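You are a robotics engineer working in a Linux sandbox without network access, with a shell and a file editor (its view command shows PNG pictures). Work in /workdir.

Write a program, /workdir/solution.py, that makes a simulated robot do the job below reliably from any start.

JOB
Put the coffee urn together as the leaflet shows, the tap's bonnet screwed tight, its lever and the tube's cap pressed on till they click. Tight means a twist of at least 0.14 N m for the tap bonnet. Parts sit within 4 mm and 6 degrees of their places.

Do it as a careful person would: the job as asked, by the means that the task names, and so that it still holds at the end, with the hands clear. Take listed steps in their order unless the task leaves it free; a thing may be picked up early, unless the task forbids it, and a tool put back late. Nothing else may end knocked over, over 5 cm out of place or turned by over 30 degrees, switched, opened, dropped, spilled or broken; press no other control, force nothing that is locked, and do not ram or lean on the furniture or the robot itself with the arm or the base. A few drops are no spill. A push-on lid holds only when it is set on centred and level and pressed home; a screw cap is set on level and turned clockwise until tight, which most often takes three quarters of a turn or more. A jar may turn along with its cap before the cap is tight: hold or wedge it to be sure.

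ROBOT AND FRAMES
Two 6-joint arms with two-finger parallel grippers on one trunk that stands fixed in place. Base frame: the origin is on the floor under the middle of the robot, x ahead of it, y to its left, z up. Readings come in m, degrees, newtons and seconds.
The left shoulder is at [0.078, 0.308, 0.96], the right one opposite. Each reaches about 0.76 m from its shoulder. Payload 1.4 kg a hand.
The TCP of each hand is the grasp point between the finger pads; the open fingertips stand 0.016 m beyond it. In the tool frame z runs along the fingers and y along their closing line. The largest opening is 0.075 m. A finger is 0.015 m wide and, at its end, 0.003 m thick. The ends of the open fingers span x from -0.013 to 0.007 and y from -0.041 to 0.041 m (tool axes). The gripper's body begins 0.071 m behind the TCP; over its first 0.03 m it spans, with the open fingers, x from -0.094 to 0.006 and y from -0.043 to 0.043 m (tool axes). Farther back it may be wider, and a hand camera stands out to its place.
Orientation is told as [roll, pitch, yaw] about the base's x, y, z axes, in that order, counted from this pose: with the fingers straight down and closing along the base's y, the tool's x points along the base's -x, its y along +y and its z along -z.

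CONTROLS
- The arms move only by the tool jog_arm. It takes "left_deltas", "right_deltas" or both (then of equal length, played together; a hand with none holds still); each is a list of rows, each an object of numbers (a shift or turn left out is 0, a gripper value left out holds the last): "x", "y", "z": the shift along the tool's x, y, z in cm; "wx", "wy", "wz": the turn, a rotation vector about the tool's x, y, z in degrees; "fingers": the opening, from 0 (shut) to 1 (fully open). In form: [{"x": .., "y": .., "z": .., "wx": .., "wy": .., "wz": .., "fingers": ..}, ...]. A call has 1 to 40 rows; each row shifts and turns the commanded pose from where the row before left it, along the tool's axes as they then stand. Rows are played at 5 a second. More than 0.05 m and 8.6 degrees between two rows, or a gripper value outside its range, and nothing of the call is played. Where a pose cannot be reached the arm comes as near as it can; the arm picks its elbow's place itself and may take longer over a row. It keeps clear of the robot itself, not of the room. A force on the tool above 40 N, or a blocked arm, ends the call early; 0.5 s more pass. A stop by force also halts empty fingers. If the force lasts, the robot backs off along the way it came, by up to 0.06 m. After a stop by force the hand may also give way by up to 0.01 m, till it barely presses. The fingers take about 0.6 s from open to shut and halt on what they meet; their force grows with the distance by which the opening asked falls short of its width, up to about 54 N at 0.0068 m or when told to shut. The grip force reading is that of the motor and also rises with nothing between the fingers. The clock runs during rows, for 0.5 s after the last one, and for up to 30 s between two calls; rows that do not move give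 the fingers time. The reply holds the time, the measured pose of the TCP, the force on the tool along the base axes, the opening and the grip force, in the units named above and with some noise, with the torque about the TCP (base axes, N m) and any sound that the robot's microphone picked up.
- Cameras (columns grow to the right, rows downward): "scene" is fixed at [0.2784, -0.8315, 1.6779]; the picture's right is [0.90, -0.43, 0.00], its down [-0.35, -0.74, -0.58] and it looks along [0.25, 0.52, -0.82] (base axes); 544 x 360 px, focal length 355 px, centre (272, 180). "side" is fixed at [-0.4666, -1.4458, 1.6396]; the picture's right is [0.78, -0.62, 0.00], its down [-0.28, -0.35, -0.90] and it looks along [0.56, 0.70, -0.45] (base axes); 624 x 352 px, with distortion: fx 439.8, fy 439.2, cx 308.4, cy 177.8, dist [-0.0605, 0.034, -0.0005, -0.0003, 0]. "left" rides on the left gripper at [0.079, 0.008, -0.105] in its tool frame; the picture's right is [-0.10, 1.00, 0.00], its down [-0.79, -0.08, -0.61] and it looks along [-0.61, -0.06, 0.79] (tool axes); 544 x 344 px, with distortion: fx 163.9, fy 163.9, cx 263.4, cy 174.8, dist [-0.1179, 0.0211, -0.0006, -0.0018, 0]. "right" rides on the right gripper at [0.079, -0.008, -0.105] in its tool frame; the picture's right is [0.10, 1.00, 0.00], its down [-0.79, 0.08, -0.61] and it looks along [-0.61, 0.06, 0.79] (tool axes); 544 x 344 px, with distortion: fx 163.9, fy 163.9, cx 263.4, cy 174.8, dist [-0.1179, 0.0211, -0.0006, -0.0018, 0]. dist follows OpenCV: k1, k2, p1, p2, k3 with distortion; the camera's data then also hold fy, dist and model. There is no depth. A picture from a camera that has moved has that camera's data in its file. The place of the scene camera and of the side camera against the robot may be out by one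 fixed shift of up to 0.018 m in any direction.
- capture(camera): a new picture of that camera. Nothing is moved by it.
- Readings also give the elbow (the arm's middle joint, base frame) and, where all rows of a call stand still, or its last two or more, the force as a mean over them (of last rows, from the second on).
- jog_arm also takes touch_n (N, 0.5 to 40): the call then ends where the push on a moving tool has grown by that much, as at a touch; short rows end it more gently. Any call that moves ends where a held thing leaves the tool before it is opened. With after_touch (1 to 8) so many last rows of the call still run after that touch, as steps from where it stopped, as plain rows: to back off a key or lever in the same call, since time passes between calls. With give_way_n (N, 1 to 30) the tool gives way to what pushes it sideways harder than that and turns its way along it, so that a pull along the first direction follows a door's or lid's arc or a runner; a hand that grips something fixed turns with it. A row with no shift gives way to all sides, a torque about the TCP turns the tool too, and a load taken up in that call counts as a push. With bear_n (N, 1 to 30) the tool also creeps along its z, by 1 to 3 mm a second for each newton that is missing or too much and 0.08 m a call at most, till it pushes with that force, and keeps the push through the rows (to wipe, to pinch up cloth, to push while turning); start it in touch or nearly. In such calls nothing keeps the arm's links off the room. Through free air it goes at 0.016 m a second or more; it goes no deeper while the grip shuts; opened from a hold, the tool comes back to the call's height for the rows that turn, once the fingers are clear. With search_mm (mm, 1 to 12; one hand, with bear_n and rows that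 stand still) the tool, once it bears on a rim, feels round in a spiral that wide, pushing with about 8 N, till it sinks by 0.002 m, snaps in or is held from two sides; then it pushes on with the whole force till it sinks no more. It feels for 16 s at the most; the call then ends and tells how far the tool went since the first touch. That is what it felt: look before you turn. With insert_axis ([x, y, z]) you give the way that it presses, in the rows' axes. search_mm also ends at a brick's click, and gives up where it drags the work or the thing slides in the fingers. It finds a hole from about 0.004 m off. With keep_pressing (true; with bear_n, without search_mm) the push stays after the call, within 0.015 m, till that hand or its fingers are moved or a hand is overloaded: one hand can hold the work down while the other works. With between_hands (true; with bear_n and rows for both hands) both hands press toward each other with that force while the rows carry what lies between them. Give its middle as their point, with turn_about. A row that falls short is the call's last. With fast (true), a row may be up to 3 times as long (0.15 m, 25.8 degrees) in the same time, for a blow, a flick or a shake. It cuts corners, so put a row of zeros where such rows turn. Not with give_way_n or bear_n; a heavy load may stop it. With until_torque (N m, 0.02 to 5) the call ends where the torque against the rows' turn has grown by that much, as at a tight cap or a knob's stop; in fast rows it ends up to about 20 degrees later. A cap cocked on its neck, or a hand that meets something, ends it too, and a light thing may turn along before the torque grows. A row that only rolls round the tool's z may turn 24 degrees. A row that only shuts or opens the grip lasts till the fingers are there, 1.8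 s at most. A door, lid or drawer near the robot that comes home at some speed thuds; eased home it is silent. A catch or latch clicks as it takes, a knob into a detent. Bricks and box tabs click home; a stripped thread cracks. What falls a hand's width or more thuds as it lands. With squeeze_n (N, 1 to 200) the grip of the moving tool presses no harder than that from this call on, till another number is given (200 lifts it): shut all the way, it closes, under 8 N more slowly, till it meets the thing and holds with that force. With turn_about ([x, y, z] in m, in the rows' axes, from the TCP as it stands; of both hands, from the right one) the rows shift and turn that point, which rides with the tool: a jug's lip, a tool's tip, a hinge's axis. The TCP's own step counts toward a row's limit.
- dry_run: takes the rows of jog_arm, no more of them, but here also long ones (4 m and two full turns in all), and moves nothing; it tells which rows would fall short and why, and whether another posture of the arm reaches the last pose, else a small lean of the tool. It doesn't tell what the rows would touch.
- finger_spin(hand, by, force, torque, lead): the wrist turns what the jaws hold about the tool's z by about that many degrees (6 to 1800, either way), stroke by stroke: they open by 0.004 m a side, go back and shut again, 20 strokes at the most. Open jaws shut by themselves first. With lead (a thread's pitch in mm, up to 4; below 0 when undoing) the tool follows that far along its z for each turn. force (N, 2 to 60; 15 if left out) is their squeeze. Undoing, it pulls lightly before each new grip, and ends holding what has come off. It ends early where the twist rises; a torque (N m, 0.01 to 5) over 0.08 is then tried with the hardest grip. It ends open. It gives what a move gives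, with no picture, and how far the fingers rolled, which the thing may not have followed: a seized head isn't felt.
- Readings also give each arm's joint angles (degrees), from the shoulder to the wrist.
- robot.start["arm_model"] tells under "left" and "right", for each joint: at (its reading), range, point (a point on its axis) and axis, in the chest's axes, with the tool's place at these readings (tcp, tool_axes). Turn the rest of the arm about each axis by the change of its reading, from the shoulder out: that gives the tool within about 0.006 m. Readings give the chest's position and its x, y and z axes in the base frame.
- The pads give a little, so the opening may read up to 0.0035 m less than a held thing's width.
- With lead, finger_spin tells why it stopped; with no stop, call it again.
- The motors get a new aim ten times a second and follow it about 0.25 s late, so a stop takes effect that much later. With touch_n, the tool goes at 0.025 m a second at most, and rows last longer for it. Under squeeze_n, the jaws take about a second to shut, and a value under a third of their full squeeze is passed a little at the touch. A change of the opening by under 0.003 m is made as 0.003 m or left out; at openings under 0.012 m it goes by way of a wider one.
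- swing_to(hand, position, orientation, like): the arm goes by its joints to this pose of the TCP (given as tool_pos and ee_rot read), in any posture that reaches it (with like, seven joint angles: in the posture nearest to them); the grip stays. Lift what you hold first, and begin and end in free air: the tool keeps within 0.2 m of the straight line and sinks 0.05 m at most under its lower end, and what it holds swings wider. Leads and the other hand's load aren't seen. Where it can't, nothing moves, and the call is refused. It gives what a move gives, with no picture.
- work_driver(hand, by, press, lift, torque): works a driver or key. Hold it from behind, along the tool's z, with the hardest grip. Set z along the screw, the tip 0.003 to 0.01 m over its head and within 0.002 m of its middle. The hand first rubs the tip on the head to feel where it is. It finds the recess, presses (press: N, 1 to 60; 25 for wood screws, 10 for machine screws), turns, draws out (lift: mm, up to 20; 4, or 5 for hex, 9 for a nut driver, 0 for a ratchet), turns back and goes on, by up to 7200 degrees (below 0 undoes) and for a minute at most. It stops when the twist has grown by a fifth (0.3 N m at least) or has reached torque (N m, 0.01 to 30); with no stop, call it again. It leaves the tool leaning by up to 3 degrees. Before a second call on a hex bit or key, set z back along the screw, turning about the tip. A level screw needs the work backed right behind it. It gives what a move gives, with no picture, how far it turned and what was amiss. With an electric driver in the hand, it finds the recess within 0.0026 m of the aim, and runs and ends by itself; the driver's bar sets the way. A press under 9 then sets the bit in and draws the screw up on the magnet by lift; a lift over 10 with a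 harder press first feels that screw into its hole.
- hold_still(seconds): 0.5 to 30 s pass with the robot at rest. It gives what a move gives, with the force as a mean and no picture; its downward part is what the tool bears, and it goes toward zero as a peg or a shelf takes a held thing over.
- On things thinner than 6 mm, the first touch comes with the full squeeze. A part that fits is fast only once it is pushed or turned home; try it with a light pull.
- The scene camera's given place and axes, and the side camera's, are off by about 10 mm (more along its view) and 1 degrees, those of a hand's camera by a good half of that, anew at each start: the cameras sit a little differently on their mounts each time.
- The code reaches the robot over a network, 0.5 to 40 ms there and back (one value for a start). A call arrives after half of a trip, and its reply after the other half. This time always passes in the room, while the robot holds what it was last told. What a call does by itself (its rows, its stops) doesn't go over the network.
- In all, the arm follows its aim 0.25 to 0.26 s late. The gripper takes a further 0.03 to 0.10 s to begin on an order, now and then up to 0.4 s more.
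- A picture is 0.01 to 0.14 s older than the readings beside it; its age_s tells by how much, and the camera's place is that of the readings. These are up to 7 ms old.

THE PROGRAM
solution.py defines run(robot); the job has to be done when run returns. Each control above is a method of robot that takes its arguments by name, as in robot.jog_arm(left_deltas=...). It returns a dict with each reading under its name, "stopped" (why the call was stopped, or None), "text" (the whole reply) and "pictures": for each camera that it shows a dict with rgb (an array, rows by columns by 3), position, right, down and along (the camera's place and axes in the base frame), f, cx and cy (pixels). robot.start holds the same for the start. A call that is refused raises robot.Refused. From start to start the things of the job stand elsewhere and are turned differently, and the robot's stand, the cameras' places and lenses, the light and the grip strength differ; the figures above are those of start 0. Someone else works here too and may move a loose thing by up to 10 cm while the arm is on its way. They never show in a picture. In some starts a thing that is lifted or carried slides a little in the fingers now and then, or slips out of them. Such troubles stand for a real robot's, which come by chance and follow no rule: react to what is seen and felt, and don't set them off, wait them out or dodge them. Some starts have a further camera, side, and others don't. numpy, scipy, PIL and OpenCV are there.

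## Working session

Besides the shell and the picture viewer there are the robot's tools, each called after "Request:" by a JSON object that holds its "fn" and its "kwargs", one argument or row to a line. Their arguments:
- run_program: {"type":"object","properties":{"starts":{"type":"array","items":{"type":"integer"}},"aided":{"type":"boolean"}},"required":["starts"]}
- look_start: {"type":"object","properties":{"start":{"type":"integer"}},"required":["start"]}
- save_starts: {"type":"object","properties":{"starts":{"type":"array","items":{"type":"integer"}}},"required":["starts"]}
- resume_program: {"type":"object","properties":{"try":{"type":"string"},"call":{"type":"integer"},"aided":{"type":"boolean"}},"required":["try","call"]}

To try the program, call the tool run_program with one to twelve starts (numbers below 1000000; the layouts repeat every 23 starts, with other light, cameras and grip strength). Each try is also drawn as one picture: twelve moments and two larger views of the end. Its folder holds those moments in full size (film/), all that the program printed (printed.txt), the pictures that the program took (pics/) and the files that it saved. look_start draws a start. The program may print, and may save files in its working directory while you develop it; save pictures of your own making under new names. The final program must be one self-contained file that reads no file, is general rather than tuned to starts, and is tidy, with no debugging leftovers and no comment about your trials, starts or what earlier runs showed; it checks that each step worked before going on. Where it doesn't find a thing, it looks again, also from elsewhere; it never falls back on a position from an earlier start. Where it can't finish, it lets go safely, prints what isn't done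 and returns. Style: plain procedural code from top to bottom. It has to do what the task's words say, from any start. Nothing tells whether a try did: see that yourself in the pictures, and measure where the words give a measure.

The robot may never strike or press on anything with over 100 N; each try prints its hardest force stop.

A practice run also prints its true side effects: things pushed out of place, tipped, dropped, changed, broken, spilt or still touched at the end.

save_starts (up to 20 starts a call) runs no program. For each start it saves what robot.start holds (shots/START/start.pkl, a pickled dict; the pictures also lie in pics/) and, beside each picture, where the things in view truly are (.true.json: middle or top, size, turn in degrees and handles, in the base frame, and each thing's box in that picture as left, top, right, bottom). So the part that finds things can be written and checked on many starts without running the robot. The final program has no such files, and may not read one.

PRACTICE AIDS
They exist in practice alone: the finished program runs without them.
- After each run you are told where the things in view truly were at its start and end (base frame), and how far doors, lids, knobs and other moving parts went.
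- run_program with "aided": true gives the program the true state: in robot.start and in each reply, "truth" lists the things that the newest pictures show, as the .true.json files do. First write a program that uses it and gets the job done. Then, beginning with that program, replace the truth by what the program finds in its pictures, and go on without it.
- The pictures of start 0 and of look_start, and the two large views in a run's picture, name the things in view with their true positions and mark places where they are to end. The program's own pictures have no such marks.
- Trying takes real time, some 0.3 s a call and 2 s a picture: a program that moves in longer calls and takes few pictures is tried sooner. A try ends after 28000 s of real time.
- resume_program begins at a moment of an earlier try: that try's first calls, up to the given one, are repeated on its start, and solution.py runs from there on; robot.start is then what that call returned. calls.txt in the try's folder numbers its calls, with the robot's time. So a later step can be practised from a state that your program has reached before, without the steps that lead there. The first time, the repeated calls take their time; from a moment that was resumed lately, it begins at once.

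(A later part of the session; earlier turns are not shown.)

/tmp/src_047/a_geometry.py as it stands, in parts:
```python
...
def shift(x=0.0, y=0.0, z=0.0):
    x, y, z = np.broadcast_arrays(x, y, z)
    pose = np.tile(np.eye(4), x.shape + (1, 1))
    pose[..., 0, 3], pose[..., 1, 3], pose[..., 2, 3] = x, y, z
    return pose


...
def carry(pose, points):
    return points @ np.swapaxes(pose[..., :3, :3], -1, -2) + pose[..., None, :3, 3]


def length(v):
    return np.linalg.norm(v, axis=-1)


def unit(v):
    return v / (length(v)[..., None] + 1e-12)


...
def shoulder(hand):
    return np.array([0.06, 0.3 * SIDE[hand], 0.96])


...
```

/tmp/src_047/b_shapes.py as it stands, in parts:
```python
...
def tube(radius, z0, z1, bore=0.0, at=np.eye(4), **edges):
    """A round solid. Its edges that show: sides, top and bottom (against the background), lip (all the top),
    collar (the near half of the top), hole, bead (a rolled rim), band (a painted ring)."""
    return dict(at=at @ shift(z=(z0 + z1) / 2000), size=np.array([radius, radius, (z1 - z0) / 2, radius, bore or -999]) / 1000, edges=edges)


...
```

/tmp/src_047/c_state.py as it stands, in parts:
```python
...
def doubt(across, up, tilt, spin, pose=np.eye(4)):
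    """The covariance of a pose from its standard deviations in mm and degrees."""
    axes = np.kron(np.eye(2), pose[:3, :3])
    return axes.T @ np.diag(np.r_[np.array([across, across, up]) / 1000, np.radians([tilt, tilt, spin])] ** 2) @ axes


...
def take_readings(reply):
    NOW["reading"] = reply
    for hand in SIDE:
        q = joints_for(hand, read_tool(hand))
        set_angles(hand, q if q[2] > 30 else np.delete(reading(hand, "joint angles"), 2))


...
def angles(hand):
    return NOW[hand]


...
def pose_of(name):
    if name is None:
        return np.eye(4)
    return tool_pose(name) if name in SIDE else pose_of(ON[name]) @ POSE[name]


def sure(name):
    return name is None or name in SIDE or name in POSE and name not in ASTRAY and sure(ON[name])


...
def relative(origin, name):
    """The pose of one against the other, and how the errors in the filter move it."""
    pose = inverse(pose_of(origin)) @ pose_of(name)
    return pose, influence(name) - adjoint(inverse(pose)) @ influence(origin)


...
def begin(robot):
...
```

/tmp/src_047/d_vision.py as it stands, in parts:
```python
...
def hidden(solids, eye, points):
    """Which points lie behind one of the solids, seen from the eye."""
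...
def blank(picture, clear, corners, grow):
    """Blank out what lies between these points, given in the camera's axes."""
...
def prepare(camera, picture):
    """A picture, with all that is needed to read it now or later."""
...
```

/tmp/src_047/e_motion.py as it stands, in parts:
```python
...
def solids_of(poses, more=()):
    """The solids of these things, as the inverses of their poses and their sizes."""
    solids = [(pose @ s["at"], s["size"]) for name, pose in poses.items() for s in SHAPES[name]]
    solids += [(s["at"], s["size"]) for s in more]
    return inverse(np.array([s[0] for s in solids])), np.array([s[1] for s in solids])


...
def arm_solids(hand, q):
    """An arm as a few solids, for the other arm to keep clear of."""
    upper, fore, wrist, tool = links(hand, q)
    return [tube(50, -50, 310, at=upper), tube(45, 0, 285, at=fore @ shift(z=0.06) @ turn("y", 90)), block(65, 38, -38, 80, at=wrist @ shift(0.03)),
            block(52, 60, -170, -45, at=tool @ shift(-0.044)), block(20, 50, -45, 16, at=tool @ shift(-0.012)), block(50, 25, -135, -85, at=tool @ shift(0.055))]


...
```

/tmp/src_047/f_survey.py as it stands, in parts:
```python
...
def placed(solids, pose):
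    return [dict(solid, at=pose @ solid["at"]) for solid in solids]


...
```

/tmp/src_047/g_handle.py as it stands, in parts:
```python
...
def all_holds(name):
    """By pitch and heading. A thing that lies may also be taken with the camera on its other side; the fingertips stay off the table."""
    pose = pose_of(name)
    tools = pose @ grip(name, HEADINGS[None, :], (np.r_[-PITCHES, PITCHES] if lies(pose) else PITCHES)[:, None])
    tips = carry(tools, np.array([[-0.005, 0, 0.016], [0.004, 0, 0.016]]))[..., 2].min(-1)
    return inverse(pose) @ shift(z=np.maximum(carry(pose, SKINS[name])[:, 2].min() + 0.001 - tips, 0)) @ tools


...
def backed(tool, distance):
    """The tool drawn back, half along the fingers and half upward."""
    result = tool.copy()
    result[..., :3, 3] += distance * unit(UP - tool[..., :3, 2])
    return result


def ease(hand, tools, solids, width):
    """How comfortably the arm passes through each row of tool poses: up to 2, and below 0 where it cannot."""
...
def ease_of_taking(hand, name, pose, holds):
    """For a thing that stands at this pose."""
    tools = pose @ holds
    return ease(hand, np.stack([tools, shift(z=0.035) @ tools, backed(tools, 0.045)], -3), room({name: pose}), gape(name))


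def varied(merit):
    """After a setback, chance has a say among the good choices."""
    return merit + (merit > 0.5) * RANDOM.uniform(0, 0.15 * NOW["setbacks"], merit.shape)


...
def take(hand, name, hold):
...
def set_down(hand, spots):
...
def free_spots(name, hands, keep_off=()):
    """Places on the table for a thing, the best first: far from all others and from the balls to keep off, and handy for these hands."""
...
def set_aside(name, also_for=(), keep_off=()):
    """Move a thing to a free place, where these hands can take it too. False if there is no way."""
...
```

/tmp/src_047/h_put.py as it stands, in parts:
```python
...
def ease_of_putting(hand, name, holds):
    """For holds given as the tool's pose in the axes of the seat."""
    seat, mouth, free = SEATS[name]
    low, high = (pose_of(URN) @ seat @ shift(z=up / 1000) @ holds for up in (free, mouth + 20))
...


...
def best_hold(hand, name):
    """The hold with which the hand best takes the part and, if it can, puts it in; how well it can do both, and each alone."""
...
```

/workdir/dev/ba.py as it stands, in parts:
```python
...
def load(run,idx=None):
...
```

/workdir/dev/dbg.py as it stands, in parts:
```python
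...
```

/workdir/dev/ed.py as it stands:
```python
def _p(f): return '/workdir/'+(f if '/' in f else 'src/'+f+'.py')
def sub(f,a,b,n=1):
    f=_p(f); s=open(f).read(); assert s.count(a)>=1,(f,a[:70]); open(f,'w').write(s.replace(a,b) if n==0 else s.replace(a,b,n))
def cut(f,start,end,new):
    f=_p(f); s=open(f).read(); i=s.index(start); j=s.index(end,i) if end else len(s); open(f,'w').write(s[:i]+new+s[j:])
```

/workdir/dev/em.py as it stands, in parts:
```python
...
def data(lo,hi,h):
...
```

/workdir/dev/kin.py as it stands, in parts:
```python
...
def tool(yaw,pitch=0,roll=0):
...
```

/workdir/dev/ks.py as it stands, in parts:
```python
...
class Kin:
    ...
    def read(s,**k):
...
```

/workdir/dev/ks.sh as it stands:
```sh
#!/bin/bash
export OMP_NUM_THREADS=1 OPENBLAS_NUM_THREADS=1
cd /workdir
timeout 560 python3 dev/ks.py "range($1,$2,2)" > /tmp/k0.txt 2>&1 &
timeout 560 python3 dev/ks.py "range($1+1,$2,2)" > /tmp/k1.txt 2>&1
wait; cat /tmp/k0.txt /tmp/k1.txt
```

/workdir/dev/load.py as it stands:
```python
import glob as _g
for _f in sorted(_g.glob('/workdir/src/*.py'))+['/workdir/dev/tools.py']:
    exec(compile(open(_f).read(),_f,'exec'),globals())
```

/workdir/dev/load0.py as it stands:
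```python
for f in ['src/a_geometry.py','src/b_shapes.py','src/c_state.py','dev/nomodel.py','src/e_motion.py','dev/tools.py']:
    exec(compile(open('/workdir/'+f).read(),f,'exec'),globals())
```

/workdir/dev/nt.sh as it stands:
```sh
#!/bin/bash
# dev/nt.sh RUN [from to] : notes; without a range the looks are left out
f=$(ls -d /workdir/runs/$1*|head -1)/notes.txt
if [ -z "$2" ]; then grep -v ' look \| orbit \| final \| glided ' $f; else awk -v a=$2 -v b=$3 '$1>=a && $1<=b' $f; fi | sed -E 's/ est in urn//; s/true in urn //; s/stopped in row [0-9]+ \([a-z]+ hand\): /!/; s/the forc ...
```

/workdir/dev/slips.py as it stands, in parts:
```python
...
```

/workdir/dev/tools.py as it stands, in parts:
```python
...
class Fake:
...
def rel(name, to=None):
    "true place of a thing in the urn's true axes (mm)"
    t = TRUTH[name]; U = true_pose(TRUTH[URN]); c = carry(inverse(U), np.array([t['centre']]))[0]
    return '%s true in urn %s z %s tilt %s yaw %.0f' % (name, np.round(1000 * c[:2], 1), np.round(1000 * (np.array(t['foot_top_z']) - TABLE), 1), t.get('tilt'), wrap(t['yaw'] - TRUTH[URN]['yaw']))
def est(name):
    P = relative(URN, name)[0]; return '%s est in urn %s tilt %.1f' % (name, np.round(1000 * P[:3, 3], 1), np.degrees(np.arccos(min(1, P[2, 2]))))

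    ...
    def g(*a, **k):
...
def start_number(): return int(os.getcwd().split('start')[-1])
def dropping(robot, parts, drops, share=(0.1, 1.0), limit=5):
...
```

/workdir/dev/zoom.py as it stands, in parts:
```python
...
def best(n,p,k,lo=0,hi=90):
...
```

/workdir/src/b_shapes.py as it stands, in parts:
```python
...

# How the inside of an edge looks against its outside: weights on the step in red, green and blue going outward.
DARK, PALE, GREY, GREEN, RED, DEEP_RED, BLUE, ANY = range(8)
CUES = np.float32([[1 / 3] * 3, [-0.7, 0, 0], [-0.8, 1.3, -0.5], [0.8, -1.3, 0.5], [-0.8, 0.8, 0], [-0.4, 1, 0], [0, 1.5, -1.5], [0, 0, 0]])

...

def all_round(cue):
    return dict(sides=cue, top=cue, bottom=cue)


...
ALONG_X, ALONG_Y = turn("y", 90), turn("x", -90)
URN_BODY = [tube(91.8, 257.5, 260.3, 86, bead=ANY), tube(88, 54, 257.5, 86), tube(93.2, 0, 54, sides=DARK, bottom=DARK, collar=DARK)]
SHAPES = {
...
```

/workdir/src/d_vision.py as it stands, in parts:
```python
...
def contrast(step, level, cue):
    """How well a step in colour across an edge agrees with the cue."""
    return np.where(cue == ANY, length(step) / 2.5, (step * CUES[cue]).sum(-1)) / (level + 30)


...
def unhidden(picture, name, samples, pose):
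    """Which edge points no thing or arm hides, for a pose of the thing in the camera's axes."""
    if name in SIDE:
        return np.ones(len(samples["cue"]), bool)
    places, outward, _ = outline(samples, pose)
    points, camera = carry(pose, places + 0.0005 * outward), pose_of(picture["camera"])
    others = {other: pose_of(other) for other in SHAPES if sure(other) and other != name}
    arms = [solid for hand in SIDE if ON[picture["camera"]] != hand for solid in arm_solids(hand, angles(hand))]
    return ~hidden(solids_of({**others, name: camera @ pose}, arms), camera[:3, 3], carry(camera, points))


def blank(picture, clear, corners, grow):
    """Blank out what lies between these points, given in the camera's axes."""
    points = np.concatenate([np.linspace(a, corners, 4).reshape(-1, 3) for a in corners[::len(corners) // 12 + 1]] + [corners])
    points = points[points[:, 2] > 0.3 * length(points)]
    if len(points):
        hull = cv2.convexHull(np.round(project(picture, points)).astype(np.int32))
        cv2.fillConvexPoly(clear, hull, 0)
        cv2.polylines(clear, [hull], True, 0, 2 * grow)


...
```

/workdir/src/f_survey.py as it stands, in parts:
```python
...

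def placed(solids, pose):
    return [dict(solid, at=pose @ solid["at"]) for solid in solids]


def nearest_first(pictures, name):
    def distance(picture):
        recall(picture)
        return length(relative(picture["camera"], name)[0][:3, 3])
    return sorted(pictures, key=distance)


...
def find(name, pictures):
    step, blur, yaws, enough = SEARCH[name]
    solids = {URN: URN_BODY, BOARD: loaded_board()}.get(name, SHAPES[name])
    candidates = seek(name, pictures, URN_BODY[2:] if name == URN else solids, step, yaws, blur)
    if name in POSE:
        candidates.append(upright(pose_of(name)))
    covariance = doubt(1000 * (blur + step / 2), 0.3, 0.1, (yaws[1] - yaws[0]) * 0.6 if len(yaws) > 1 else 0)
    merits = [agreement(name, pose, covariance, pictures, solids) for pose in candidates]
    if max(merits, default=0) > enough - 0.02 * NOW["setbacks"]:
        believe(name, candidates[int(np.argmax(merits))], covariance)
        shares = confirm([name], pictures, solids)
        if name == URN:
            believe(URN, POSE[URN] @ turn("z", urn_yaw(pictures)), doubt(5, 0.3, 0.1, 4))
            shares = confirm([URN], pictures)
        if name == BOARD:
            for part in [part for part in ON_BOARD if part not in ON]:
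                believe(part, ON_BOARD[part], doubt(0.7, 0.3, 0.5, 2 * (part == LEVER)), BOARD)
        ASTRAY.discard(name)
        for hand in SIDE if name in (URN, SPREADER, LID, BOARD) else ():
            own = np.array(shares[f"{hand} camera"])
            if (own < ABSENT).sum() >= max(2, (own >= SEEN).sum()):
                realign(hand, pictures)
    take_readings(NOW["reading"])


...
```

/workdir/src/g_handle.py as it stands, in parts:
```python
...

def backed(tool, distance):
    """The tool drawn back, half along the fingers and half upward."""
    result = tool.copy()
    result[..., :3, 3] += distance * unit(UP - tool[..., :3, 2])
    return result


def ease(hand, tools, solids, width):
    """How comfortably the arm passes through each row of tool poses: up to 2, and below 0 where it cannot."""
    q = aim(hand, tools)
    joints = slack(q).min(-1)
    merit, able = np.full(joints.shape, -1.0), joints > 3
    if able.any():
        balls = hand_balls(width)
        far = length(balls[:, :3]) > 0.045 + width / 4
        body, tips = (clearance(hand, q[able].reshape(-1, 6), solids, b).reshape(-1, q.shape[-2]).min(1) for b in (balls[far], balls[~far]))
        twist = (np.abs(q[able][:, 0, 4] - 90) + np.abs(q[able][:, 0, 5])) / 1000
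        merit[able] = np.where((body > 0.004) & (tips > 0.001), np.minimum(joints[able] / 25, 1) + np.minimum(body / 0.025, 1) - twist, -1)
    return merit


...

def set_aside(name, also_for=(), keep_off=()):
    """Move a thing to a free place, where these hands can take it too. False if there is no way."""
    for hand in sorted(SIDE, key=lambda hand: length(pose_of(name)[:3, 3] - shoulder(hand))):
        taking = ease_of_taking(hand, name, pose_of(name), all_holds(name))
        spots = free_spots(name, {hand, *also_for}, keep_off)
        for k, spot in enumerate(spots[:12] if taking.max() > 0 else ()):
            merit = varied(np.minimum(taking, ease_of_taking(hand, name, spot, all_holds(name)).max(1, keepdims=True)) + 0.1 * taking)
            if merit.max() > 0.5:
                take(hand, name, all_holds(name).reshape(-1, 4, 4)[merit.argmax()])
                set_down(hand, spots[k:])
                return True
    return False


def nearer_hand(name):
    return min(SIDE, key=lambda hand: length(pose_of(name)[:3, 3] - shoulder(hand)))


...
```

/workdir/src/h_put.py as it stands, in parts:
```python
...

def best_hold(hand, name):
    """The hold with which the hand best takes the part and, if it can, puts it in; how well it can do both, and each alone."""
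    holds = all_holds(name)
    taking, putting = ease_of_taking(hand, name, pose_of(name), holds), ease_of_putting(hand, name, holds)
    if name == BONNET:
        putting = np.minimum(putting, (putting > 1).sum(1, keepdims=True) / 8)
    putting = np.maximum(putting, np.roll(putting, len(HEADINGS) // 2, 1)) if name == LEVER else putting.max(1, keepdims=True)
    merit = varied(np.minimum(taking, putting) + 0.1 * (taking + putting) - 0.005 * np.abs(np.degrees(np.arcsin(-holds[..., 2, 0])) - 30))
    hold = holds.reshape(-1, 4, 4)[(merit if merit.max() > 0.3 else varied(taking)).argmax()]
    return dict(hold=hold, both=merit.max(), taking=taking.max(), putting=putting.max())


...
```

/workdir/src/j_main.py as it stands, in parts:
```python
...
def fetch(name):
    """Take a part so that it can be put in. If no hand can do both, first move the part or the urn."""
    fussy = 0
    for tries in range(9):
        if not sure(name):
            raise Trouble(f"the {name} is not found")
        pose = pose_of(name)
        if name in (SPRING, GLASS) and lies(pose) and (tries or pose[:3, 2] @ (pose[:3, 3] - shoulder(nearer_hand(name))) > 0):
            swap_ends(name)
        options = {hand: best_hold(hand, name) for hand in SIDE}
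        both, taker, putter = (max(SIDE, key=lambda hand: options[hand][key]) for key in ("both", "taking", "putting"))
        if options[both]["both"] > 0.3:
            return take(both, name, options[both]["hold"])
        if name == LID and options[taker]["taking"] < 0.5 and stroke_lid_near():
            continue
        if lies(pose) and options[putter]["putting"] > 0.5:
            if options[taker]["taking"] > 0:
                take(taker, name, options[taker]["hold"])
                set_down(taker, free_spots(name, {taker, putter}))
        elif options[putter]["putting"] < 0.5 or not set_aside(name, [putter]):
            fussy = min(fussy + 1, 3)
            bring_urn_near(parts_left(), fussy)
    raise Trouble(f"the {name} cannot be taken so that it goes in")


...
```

View /workdir/pics/a.png

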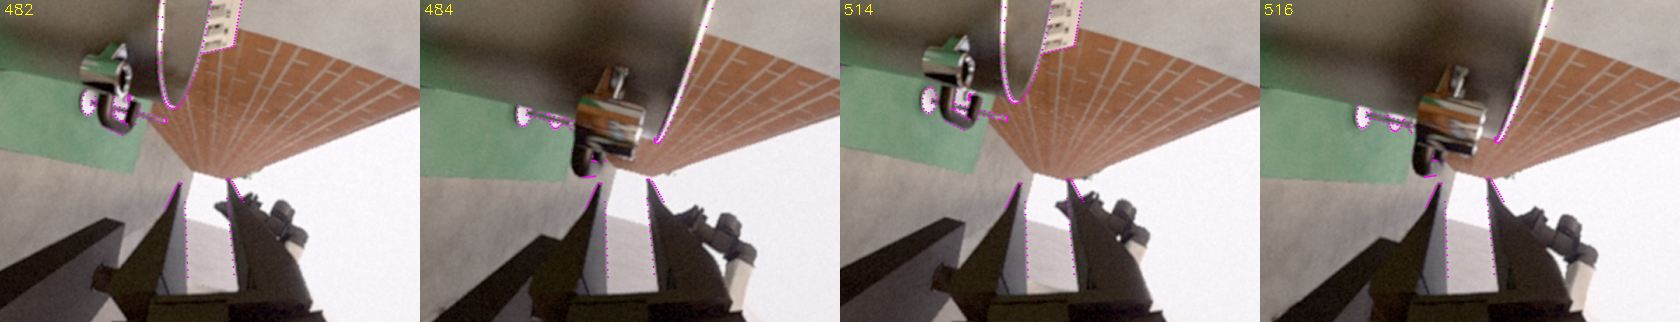

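```bash
cd /workdir && cat > /tmp/e.py <<'EOF'
exec(open('/workdir/dev/ed.py').read())
cut('g_handle','def backed(','def ease(','''def backed(tool, distance):
    """The tool drawn back square to its closing line, half along the fingers and half upward."""
    return tool @ shift(*np.moveaxis(distance * unit(tool[..., 2, :3] * [1, 0, 1] - [0, 0, 1]), -1, 0))


''')
cut('d_vision','''    points, camera = carry(pose, places + 0.0005 * outward)''','def blank(','''    camera = pose_of(picture["camera"])
    eye, points = camera[:3, 3], carry(camera @ pose, places + 0.0005 * outward)
    others = {other: pose_of(other) for other in SHAPES if sure(other) and other != name}
    arms = [solid for hand in SIDE if ON[picture["camera"]] != hand for solid in arm_solids(hand, angles(hand))]
    lost = hidden(solids_of({**others, name: camera @ pose}, arms), eye, points)
    if name in (BONNET, CAP) and ON[name] is None and sure(URN):
        lost |= hidden(solids_of({}, placed(URN_BASE, pose_of(URN))), eye, eye + 3 * (points - eye))
    return ~lost


''')
sub('d_vision','''"""Which edge points no thing or arm hides, for a pose of the thing in the camera's axes."""''','''"""Which edge points no thing or arm hides, for a pose of the thing in the camera's axes.
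    A black part does not show in front of the urn's black base either."""''')
cut('f_survey','def placed(','def nearest_first','')
sub('b_shapes','''def all_round(cue):''','''def placed(solids, pose):
    return [dict(solid, at=pose @ solid["at"]) for solid in solids]


def all_round(cue):''')
sub('b_shapes','''URN_BODY = [tube(91.8, 257.5, 260.3, 86, bead=ANY), tube(88, 54, 257.5, 86), tube(93.2, 0, 54, sides=DARK, bottom=DARK, collar=DARK)]''','''URN_BASE = [tube(93.2, 0, 54, sides=DARK, bottom=DARK, collar=DARK)]
URN_BODY = [tube(91.8, 257.5, 260.3, 86, bead=ANY), tube(88, 54, 257.5, 86)] + URN_BASE''')
sub('f_survey','URN_BODY[2:] if name == URN','URN_BASE if name == URN')
EOF
python3 /tmp/e.py; W=200 dev/nt.sh 047_start33 55 110 | grep -v 'glided\|RECOVER\|FIND' | head -20;  python3 dev/dbg.py 047_start33 "62,64,89:95" "(190,60,340,200)" 6 0.9 2
```

```text
59 117s HAULED left 0.0306 planned [0.6009 -0.092 ] 170 urn est [0.6068 -0.0905] 171 true [0.6143 -0.0915] 171 tilt 0
62 128s look left plunger 0.75/40/2 urn 0.86/160/0 board 1.00/88/0 spring 0.94/17/0 lever 0.93/30/1 tube 0.94/71/0 bonnet 0.97/35/1 cap 1.00/19/2 stem 0.81/72/0 basket 0.67/46/0 plate 0.71/35/0 lid 0.
64 130s look left !plunger 0.52/58/1 urn 0.80/132/2 board 1.00/91/1 spring 0.84/25/1 lever 0.76/42/2 tube 0.90/77/0 bonnet 0.94/49/1 cap 1.00/20/1 stem 0.73/64/0 basket 0.80/15/0 plate 0.78/32/0 lid 0
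64 130s TROUBLE the  plunger is not where it was ['fetch', 'take', 'approach', 'expect', 'lose'] ['F [-0.4, 0.7, 1.3] w 24.9 ', 'F [-0.6, 0.4, 0.8] w 13.6 '] [(' plunger', [0.461, 0.192, 0.789], 0, -9
67 136s look left urn 0.81/223/0 board 0.97/60/0 spring 1.00/14/0 lever 0.96/25/0 tube 1.00/45/0 bonnet 1.00/21/0 cap 1.00/14/0 stem 0.86/58/0 basket 0.64/45/0 plate 1.00/32/0 lid 1.00/65/0 
68 136s look right urn 0.82/239/0 board 0.98/48/0 spring 0.93/14/0 lever 1.00/25/0 tube 1.00/43/0 bonnet 0.86/14/0 cap 1.00/18/0 stem 0.94/99/0 basket 0.88/67/0 plate 0.97/63/0 lid 0.96/53/0 
85 160s SEATED False [258.1 -55.3 0.2]  plunger [195.1 -256.1 22.7] tilt 0.2 | [195.8 -256.1] z [22. 76.] tilt 0 yaw 9
88 180s look left plunger 0.74/42/0 urn 0.93/89/0 board 1.00/88/1 spring 1.00/16/0 lever 0.97/30/0 tube 1.00/67/0 bonnet 0.97/37/1 cap 1.00/18/1 stem 0.85/72/1 basket 0.69/39/0 plate 0.75/32/0 lid 0.9
90 182s look left plunger 0.61/59/0 urn 1.00/64/1 board 0.99/92/0 spring 0.91/22/0 lever 0.88/41/0 tube 0.90/70/0 bonnet 0.86/51/0 cap 1.00/19/0 stem 0.70/74/0 basket 0.62/8/1 plate 0.82/34/0 lid 0.97
95 188s look left plunger~0.67 0.78/49/3{fw -1.4 up -3.0 sw -8.9} urn 0.99/74/0 board 0.99/92/3 spring 0.92/25/0 lever 0.93/41/1 tube 0.88/69/0 bonnet 0.87/52/0 cap 1.00/20/0 stem 0.70/74/0 plate 0.70
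95 188s TAKEN left pitch 30  plunger [190.4 -253.4 53.2] tilt 8.7 | [196.8 -255.9] z [55. 109.] tilt 0 yaw 9 F [0.4, 0.4, -1.1] w 7.5 
97 191s look left urn 0.69/300/1 board 1.00/17/1 plunger 0.94/50/0 tube 0.81/77/1 cap 1.00/20/1 stem 0.87/86/0 basket 0.67/45/0 plate 0.94/16/0 | held err [7.4 0.4 3.3] tilt est 8.9 true 1
99 194s look left plunger~0.71 0.79/52/0{fw -0.3 up -0.3 sw 1.3} urn~0.74 0.71/184/3 board 1.00/15/7 tube 0.65/68/5 cap 1.00/30/2 stem 0.81/100/1 basket 0.73/26/1 | held err [7. -0.1 5.4] tilt est 1.2
101 195s look left plunger 0.78/51/0 urn 0.66/165/2 board 1.00/15/1 !tube 0.17/174/4 cap 1.00/30/0 stem 0.73/108/1 basket 0.75/24/1 | held err [7.2 -1.2 2.9] tilt est 1.0 true 8
103 196s look left plunger 0.80/50/0 urn 0.66/164/2 board 1.00/16/1 !tube 0.13/184/3 cap 1.00/30/1 stem 0.76/108/0 basket 0.83/24/0 plate 1.00/9/0 | held err [7.3 -1.1 3.5] tilt est 0.8 true 7
106 200s aligned  plunger up 30 est 0.8 -1.3 true -0.5 0.9 tilt 6 pitch 24
109 204s lowered left 10.4  plunger [164. 1.8 90.4] tilt 0.4 | [163.2 1. ] z [92. 149.] tilt 6 yaw -31 F [-3.0, 2.7, -0.5] w 7.5 !
110 204s look left plunger 0.81/26/3 urn 0.77/143/3 board 1.00/17/1 !tube 0.31/210/5 cap 1.00/34/0 stem 0.81/102/0 basket 0.67/21/0 | held err [8. -1.5 1.6] tilt est 0.7 true 6
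```

View /workdir/pics/a.png

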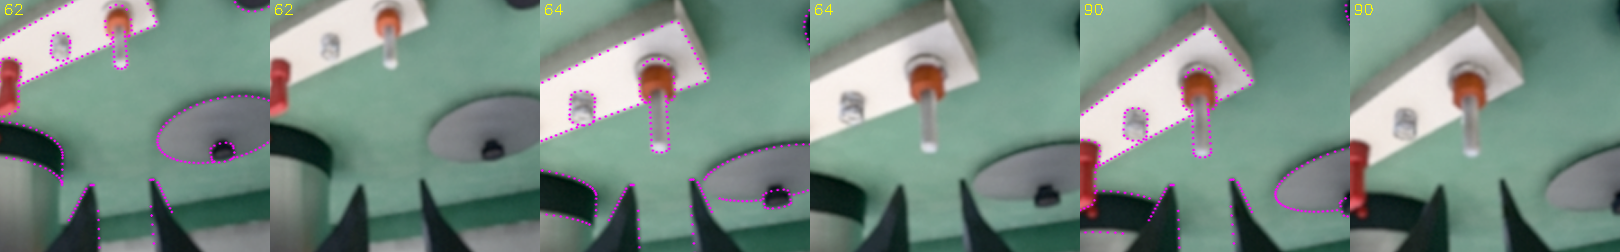

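```bash
cd /workdir && cat > /tmp/t.py <<'EOF'
import os,sys; os.environ['KIN']='1'
exec(open('/workdir/dev/load.py').read())
K=[0]
def contrast(step, level, cue):
    return np.where(cue == ANY, np.maximum(length(step) / 2.5, K[0]*(step*CUES[GREY]).sum(-1)), (step * CUES[cue]).sum(-1)) / (level + 30)
R={}
for run in sorted(glob.glob('/workdir/runs/047*')):
    d=pickle.load(open(run+'/data.pkl','rb')); begin(Fake(d['start']))
    for s,nx in zip(d['shots'],d['shots'][1:]):
        if s['cam'] not in SIDE or PLUNGER not in s['pose'] or s['on']!=nx['on']: continue
        POSE.update(s['pose']);ON.update(s['on']);BENT.update(s['bent']);take_readings(s['read']);HELD.clear();HELD.update(s['held']); p=None; h=s['cam']
        for n in (PLUNGER,STEM,BASKET,LID,URN):
            near=length(relative(h,n)[0][:3,3])<0.2
            if ON[n]==URN or not(near or RANDOM.uniform()<0.08): continue
            p=p or prepare(h,s); e=relative(p['camera'],n)[0]; row=[]
            for k in (0,0.5,0.8):
                K[0]=k; so=(IN_HAND if ON[n]==h else UP_CLOSE if near else {}).get(n)
                f=fit(p,n,e,doubt(1,1,.3,.3),so); g=fit(p,n,e@shift(0.025,0.02),doubt(1,1,.3,.3),so)
                row+=[f['share'] if f else np.nan, g['share'] if g else np.nan]
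            R.setdefault((n,'held' if ON[n]==h else 'near' if near else 'far'),[]).append(row)
for k,v in sorted(R.items()):
    v=np.array(v); print(k,len(v),'true mean',np.nanmean(v[:,::2],0).round(2),'p5',np.nanpercentile(v[:,::2],5,0).round(2),'false mean',np.nanmean(v[:,1::2],0).round(2),'p95',np.nanpercentile(v[:,1::2],95,0).round(2))
EOF
time python3 /tmp/t.py
```

```text
('coffee basket', 'far') 102 true mean [0.85 0.86 0.87] p5 [0.6 0.6 0.6] false mean [0.16 0.16 0.16] p95 [0.39 0.4  0.4 ]
('coffee basket', 'held') 76 true mean [0.85 0.85 0.86] p5 [0.69 0.69 0.69] false mean [0.18 0.18 0.19] p95 [0.31 0.31 0.34]
('coffee basket', 'near') 67 true mean [0.79 0.79 0.79] p5 [0.7 0.7 0.7] false mean [0.2 0.2 0.2] p95 [0.39 0.4  0.39]
('coffee urn', 'far') 156 true mean [0.75 0.76 0.76] p5 [0.34 0.34 0.32] false mean [0.17 0.18 0.17] p95 [0.32 0.33 0.32]
('coffee urn', 'near') 30 true mean [0.69 0.69 0.68] p5 [0.57 0.58 0.57] false mean [0.19 0.19 0.19] p95 [0.34 0.34 0.35]
('pump stem', 'far') 90 true mean [0.86 0.87 0.89] p5 [0.7  0.72 0.78] false mean [0.13 0.13 0.13] p95 [0.33 0.33 0.33]
('pump stem', 'held') 54 true mean [0.75 0.76 0.77] p5 [0.42 0.42 0.42] false mean [0.13 0.12 0.12] p95 [0.39 0.37 0.37]
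('pump stem', 'near') 28 true mean [0.85 0.86 0.87] p5 [0.69 0.7  0.72] false mean [0.13 0.13 0.14] p95 [0.36 0.36 0.38]
('tap plunger', 'far') 22 true mean [0.76 0.76 0.75] p5 [0.62 0.62 0.62] false mean [0.05 0.05 0.05] p95 [0.18 0.18 0.18]
('tap plunger', 'held') 64 true mean [0.93 0.94 0.96] p5 [0.78 0.79 0.88] false mean [0.04 0.05 0.05] p95 [0.14 0.2  0.19]
('tap plunger', 'near') 17 true mean [0.77 0.79 0.82] p5 [0.55 0.57 0.64] false mean [0.02 0.02 0.02] p95 [0.08 0.08 0.08]
('urn lid', 'far') 112 true mean [0.92 0.92 0.92] p5 [0.62 0.62 0.62] false mean [0.14 0.14 0.14] p95 [0.31 0.31 0.32]
('urn lid', 'held') 60 true mean [0.65 0.66 0.7 ] p5 [0.56 0.56 0.56] false mean [0.13 0.13 0.14] p95 [0.2  0.21 0.22]
('urn lid', 'near') 65 true mean [0.72 0.74 0.77] p5 [0.51 0.51 0.54] false mean [0.08 0.08 0.08] p95 [0.21 0.21 0.21]
real	2m12.429s
user	2m10.739s
sys	0m1.049s
```

```bash
cd /workdir && cat > /tmp/e.py <<'EOF'
exec(open('/workdir/dev/ed.py').read())
sub('d_vision','''    return np.where(cue == ANY, length(step) / 2.5, (step * CUES[cue]).sum(-1)) / (level + 30)''','''    agrees = (step * CUES[cue]).sum(-1)
    return np.where(cue == STEEL, np.maximum(agrees, length(step) / 2.5), agrees) / (level + 30)''')
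sub('b_shapes','ANY','STEEL',0)
sub('b_shapes',' [0, 1.5, -1.5], [0, 0, 0]])','\n                   [0, 1.5, -1.5], [-0.64, 1.04, -0.4]])')
sub('b_shapes','going outward.\n','going outward.\n# Steel mirrors what is round it, so any other step counts for it too.\n')
EOF
python3 /tmp/e.py; grep -n ANY src/*.py; cat > dev/lows2.py <<'EOF'
# lowest shares of the first-named thing in looks, by thing
import sys,glob,re,numpy as np
R={}
for f in sorted(sum([glob.glob('/workdir/runs/'+a+'*/notes.txt') for a in sys.argv[1:]],[])):
    L=open(f).read().split('\n')
    for i,l in enumerate(L):
        m=re.match(r'(\d+) \d+s look (\w+) (!?)(\w+)(~[\d.]+)? ([\d.]+)/(\d+)/',l)
        if m: R.setdefault((m[4],'held' if 'held err' in l else ''),[]).append((float(m[6]),f.split('/')[-2].replace('_start',':')+'@'+m[1]))
for k,v in sorted(R.items()): print(k,len(v),'med %.2f'%np.median([a for a,b in v]),' '.join('%.2f(%s)'%x for x in sorted(v)[:5]))
EOF
python3 dev/lows2.py 047
```

```text
('basket', '') 26 med 0.83 0.67(047:19@414) 0.71(047:16@392) 0.74(047:16@390) 0.76(047:14@475) 0.76(047:21@412)
('basket', 'held') 53 med 0.84 0.64(047:17@821) 0.64(047:9@397) 0.66(047:14@482) 0.68(047:19@421) 0.68(047:24@380)
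('board', '') 99 med 1.00 0.85(047:24@61) 0.89(047:2@134) 0.89(047:2@171) 0.92(047:19@97) 0.93(047:33@563)
('board', 'held') 1 med 0.99 0.99(047:17@157)
('bonnet', '') 58 med 0.94 0.41(047:17@436) 0.54(047:17@263) 0.54(047:17@311) 0.54(047:17@360) 0.55(047:17@201)
('bonnet', 'held') 96 med 0.74 0.49(047:16@157) 0.49(047:17@256) 0.50(047:17@428) 0.50(047:21@144) 0.51(047:16@168)
('cap', '') 38 med 1.00 0.00(047:21@301) 0.63(047:18@313) 0.70(047:18@311) 0.78(047:19@350) 1.00(047:14@408)
('cap', 'held') 68 med 0.97 0.71(047:15@50) 0.74(047:19@355) 0.77(047:18@318) 0.78(047:19@368) 0.78(047:9@345)
('lever', '') 24 med 0.97 0.82(047:33@246) 0.85(047:14@334) 0.86(047:24@235) 0.89(047:24@237) 0.92(047:2@333)
('lever', 'held') 75 med 1.00 0.00(047:21@227) 0.00(047:21@229) 0.14(047:21@231) 0.62(047:18@257) 0.69(047:20@263)
('lid', '') 35 med 0.83 0.70(047:16@498) 0.70(047:17@890) 0.70(047:18@481) 0.70(047:33@583) 0.71(047:15@600)
('lid', 'held') 61 med 0.66 0.29(047:33@590) 0.52(047:17@900) 0.54(047:16@510) 0.56(047:15@611) 0.56(047:15@614)
('plate', '') 26 med 0.92 0.71(047:14@514) 0.78(047:16@432) 0.78(047:9@490) 0.79(047:15@565) 0.80(047:15@563)
('plate', 'held') 55 med 0.92 0.57(047:20@440) 0.59(047:14@521) 0.62(047:20@442) 0.64(047:16@440) 0.64(047:33@444)
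('plunger', '') 26 med 0.81 0.52(047:33@64) 0.61(047:33@90) 0.63(047:20@102) 0.65(047:20@104) 0.66(047:15@211)
('plunger', 'held') 53 med 0.96 0.74(047:33@112) 0.78(047:33@101) 0.78(047:33@116) 0.78(047:33@95) 0.79(047:33@99)
('spring', '') 24 med 0.95 0.60(047:18@130) 0.67(047:20@135) 0.77(047:21@95) 0.80(047:14@226) 0.82(047:19@150)
('stem', '') 30 med 0.82 0.57(047:16@361) 0.65(047:16@363) 0.68(047:24@346) 0.74(047:19@385) 0.77(047:24@344)
('stem', 'held') 46 med 0.77 0.27(047:2@454) 0.31(047:17@792) 0.41(047:16@370) 0.46(047:17@794) 0.46(047:17@803)
('tube', '') 24 med 0.96 0.73(047:16@289) 0.73(047:9@288) 0.84(047:17@700) 0.85(047:19@310) 0.86(047:16@287)
('tube', 'held') 96 med 0.77 0.48(047:17@705) 0.57(047:17@718) 0.60(047:15@439) 0.62(047:17@722) 0.63(047:9@293)
('urn', '') 586 med 0.80 0.48(047:20@317) 0.48(047:33@548) 0.49(047:14@399) 0.51(047:16@317) 0.56(047:14@83)
('urn', 'held') 192 med 0.80 0.45(047:2@499) 0.47(047:16@452) 0.47(047:20@421) 0.47(047:9@436) 0.48(047:15@550)
```

```bash
cd /workdir && f(){ awk -v a=$2 -v b=$3 '$1>=a && $1<=b' runs/$1/notes.txt | grep -v glided | sed -E 's/ est in urn//; s/true in urn //; s/stopped in row.*/!/; s/ +/ /g' | sed -E 's/(look [a-z]+ [^ ]+ [^ ]+ [^ ]+ [^ ]+)[^|]*/\1 /' | cut -c1-150; }; f 047_start21 215 262; f 047_start2 452 470; f 047_start33 588 598; python3 dev/dbg.py 047_start21 "219:240" "(215,100,315,200)" 8 1 2
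```

```text
216 354s look left lever 0.98/42/1 urn 0.84/116/0 
218 356s look left lever 0.94/54/5 !urn 0.90/59/0 
223 361s look left lever~0.71 0.79/14/1{fw -0.0 up | held err [-0.3 5.7 2.6] tilt est 0.1 true 0
223 361s TAKEN left pitch 45 tap lever [ 211.8 -152. 53.8] tilt 0.0 | [ 212.3 -151.5] z [ 56. 108.] tilt 0 yaw 14 F [0.3, -0.5, -1.1] w 19.6 
225 364s look left urn 0.81/207/1 lever 0.79/14/1 | held err [1.8 4.8 3. ] tilt est 5.6 true 6
227 367s look left !lever 0.00/14/0 urn 0.94/147/2 | held err [2.5 6.1 2.6] tilt est 0.2 true 0
229 368s look left !lever 0.00/14/0 urn~0.89 0.95/151/1 | held err [2.2 5.9 2.9] tilt est 0.2 true 0
231 370s look left !lever 0.14/14/0 urn 0.91/152/4 | held err [0.9 5.3 2.7] tilt est 0.2 true 0
234 372s look left lever 1.00/10/21 urn 0.95/149/3 | held err [ 2.7 6.2 -0.2] tilt est 0.3 true 1
236 374s look left lever 1.00/8/0 urn~0.84 0.91/149/1 | held err [ 1.3 6.2 -0.6] tilt est 0.3 true 0
238 375s look left lever 1.00/8/0 urn 0.94/157/2 | held err [ 1.9 6.1 -0.8] tilt est 0.2 true 0
241 378s aligned tap lever up 10 est 2.1 0.8 true 0.4 0.9 tilt 1 pitch 46
243 381s lowered left 1.1 tap lever [164.3 -0.8 125.5] tilt 0.6 | [163.3 -1.7] z [124. 177.] tilt 1 yaw 0 F [1.0, -0.4, 0.0] w 19.6 
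244 381s look left lever 0.89/9/1 urn 0.89/149/2 | held err [ 2.5 6. -0.2] tilt est 0.3 true 1
251 389s pressed True tap lever [165. 0.1 121.5] tilt 0.3 | [165.1 -0.3] z [121. 173.] tilt 0 yaw 0 F [-1.8, 0.8, 2.9] w 19.6 
253 391s LET GO tap lever [165. 0.1 121.5] tilt 0.3 | [165.1 -0.3] z [121. 173.] tilt 0 yaw 0
254 391s look left urn 0.79/182/1 lever 0.84/61/3 
257 397s look left urn 0.81/241/1 board 1.00/73/0 
258 397s look right urn 0.88/258/1 board 1.00/50/0 
262 404s look right tube 1.00/70/0 urn 0.84/124/4 
452 701s look right stem 0.90/143/1 urn 0.73/140/1 | held err [-4.8 0.4 -1. ] tilt est 0.3 true 1
452 701s TAKEN right pitch 45 pump stem [-36.3 390.5 34.5] tilt 0.3 | [-40.2 389.5] z [ 32. 223.] tilt 1 yaw -9 F [0.7, -0.8, -1.0] w 9.0 
454 708s look right !stem 0.27/11/0 urn 0.78/138/1 | held err [-4.4 0.2 0.8] tilt est 0.3 true 1
456 709s look right urn 0.68/156/2 board 0.74/19/1 | held err [-4.1 0. 0.5] tilt est 0.1 true 1
458 710s look right urn 0.63/155/1 board 0.72/25/1 | held err [-3.9 0.2 0.7] tilt est 0.2 true 0
461 714s aligned pump stem up 7 est -0.8 1.0 true -0.1 0.7 tilt 0 pitch 45
463 717s lowered left -1.9 pump stem [ 0.5 0.9 50. ] tilt 0.2 | [-1.5 -0. ] z [ 50. 240.] tilt 0 yaw 55 F [2.7, 1.0, 2.1] w 9.0 !
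464 717s look right !urn 0.52/160/4 board 0.78/27/1 | held err [-3.7 0.1 -0.3] tilt est 0.2 true 0
466 720s LET GO pump stem [-0.2 1.1 50.9] tilt 0.3 | [-0.6 0.4] z [ 50. 240.] tilt 0 yaw 55
467 720s look right urn 0.68/165/8 stem 0.67/9/1 
470 725s look left urn 0.79/231/0 board 1.00/76/0 
590 855s look left !lid 0.29/93/5 | held 
590 855s TAKEN left pitch 52 urn lid [-378.3 -211. 24.2] tilt 1.7 | [-368.7 -225.9] z [18. 74.] tilt 2 yaw -48 F [2.8, -0.5, -3.0] w 34.8 
594 866s look right urn~0.81 0.88/132/1 board 1.00/41/1 
595 866s look left lid 0.70/92/2 !urn 0.55/29/7 | held err [ 7.4 -3. 0.4] tilt est 0.2 true 0
596 866s look right urn 0.89/133/0 lid 0.75/104/0 
598 868s look left lid 0.73/91/0 !urn 0.58/33/3 | held err [ 7.7 -3. -0.5] tilt est 0.2 true 0
```

View /workdir/pics/a.png

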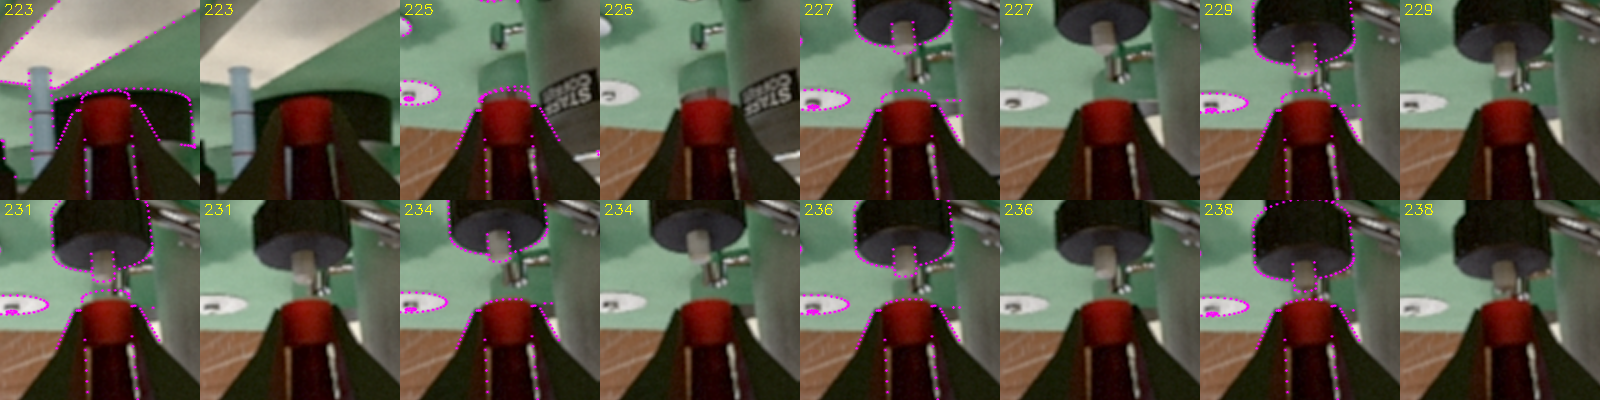

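```bash
cd /workdir && cat > /tmp/e.py <<'EOF'
exec(open('/workdir/dev/ed.py').read())
cut('g_handle','def set_aside(','def nearer_hand','''def set_aside(name, also_for=(), keep_off=(), suits=lambda spot: True):
    """Move a thing to a free place that suits, where these hands can take it too. False if there is no way."""
    for hand in sorted(SIDE, key=lambda hand: length(pose_of(name)[:3, 3] - shoulder(hand))):
        taking = ease_of_taking(hand, name, pose_of(name), all_holds(name))
        spots = free_spots(name, {hand, *also_for}, keep_off)
        for k, spot in enumerate(spots[:12] if taking.max() > 0 else ()):
            merit = varied(np.minimum(taking, ease_of_taking(hand, name, spot, all_holds(name)).max(1, keepdims=True)) + 0.1 * taking)
            if merit.max() > 0.5 and suits(spot):
                take(hand, name, all_holds(name).reshape(-1, 4, 4)[merit.argmax()])
                set_down(hand, spots[k:])
                return True
    return False


''')
cut('h_put','def best_hold(','''    putting = np.maximum(putting, np.roll''','''def best_hold(hand, name, spot=None):
    """The hold with which the hand best takes the part and, if it can, puts it in; how well it can do both, and each alone.
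    With a spot, the part is thought to stand there, turned as suits best."""
    holds = all_holds(name)
    taking, putting = ease_of_taking(hand, name, pose_of(name) if spot is None else spot, holds), ease_of_putting(hand, name, holds)
    if name == BONNET:
        putting = np.minimum(putting, (putting > 1).sum(1, keepdims=True) / 8)
''')
sub('h_put','''len(HEADINGS) // 2, 1)) if name == LEVER else''','''len(HEADINGS) // 2, 1)) if name == LEVER and spot is None else''')
sub('j_main','''        elif options[putter]["putting"] < 0.5 or not set_aside(name, [putter]):''','''        elif options[putter]["putting"] < 0.5 or not set_aside(name, [putter], suits=lambda spot: best_hold(putter, name, spot)["both"] > 0.6):''')
EOF
python3 /tmp/e.py; dev/ks.sh 0 23 | grep -v 'put together' | cut -c1-330 | awk '{print $1,$2,$3,$5, gsub(/urn[0-9]/,""), gsub(/down/,"")}' | tr '\n' ';'
```

```text
0 ok 521s 13s 2 1;2 ok 549s 13s 2 1;4 ok 579s 14s 4 1;6 ok 566s 13s 3 1;8 ok 507s 7s 1 0;10 ok 521s 13s 2 1;12 ok 544s 12s 2 1;14 ok 606s 17s 3 3;16 ok 476s 8s 1 0;18 ok 475s 8s 1 0;20 ok 507s 10s 2 0;22 ok 503s 8s 1 0;1 ok 526s 8s 1 1;3 ok 472s 8s 1 0;5 ok 571s 11s 2 1;7 ok 480s 9s 1 0;9 ok 498s 11s 2 0;11 ok 506s 10s 1 1;13 ok 502s 7s 2 0;15 ok 589s 14s 3 2;17 ok 589s 10s 2 1;19 ok 562s 10s 1 2;21 ok 478s 8s 1 0;
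```

```bash
cd /workdir && python3 dev/slips.py 2>&1 | tail -22 | cut -c1-200; cat > solution.py <<'EOF'
exec(open('/workdir/dev/load.py').read())
def run(robot):
    k = start_number() % 3
    parts = [[PLUNGER, SPRING, BONNET, LEVER], [GLASS, CAP, STEM], [STEM, BASKET, SPREADER, LID]][k]
    dropping(robot, parts, parts[1:] if k == 2 else parts, (0.05, 0.9))
EOF
```

```text
Traceback (most recent call last):
  File "/workdir/dev/slips.py", line 4, in <module>
    for run in sorted(glob.glob('/workdir/runs/'+sys.argv[1]+'*')):
                                                 ~~~~~~~~^^^
IndexError: list index out of range
```

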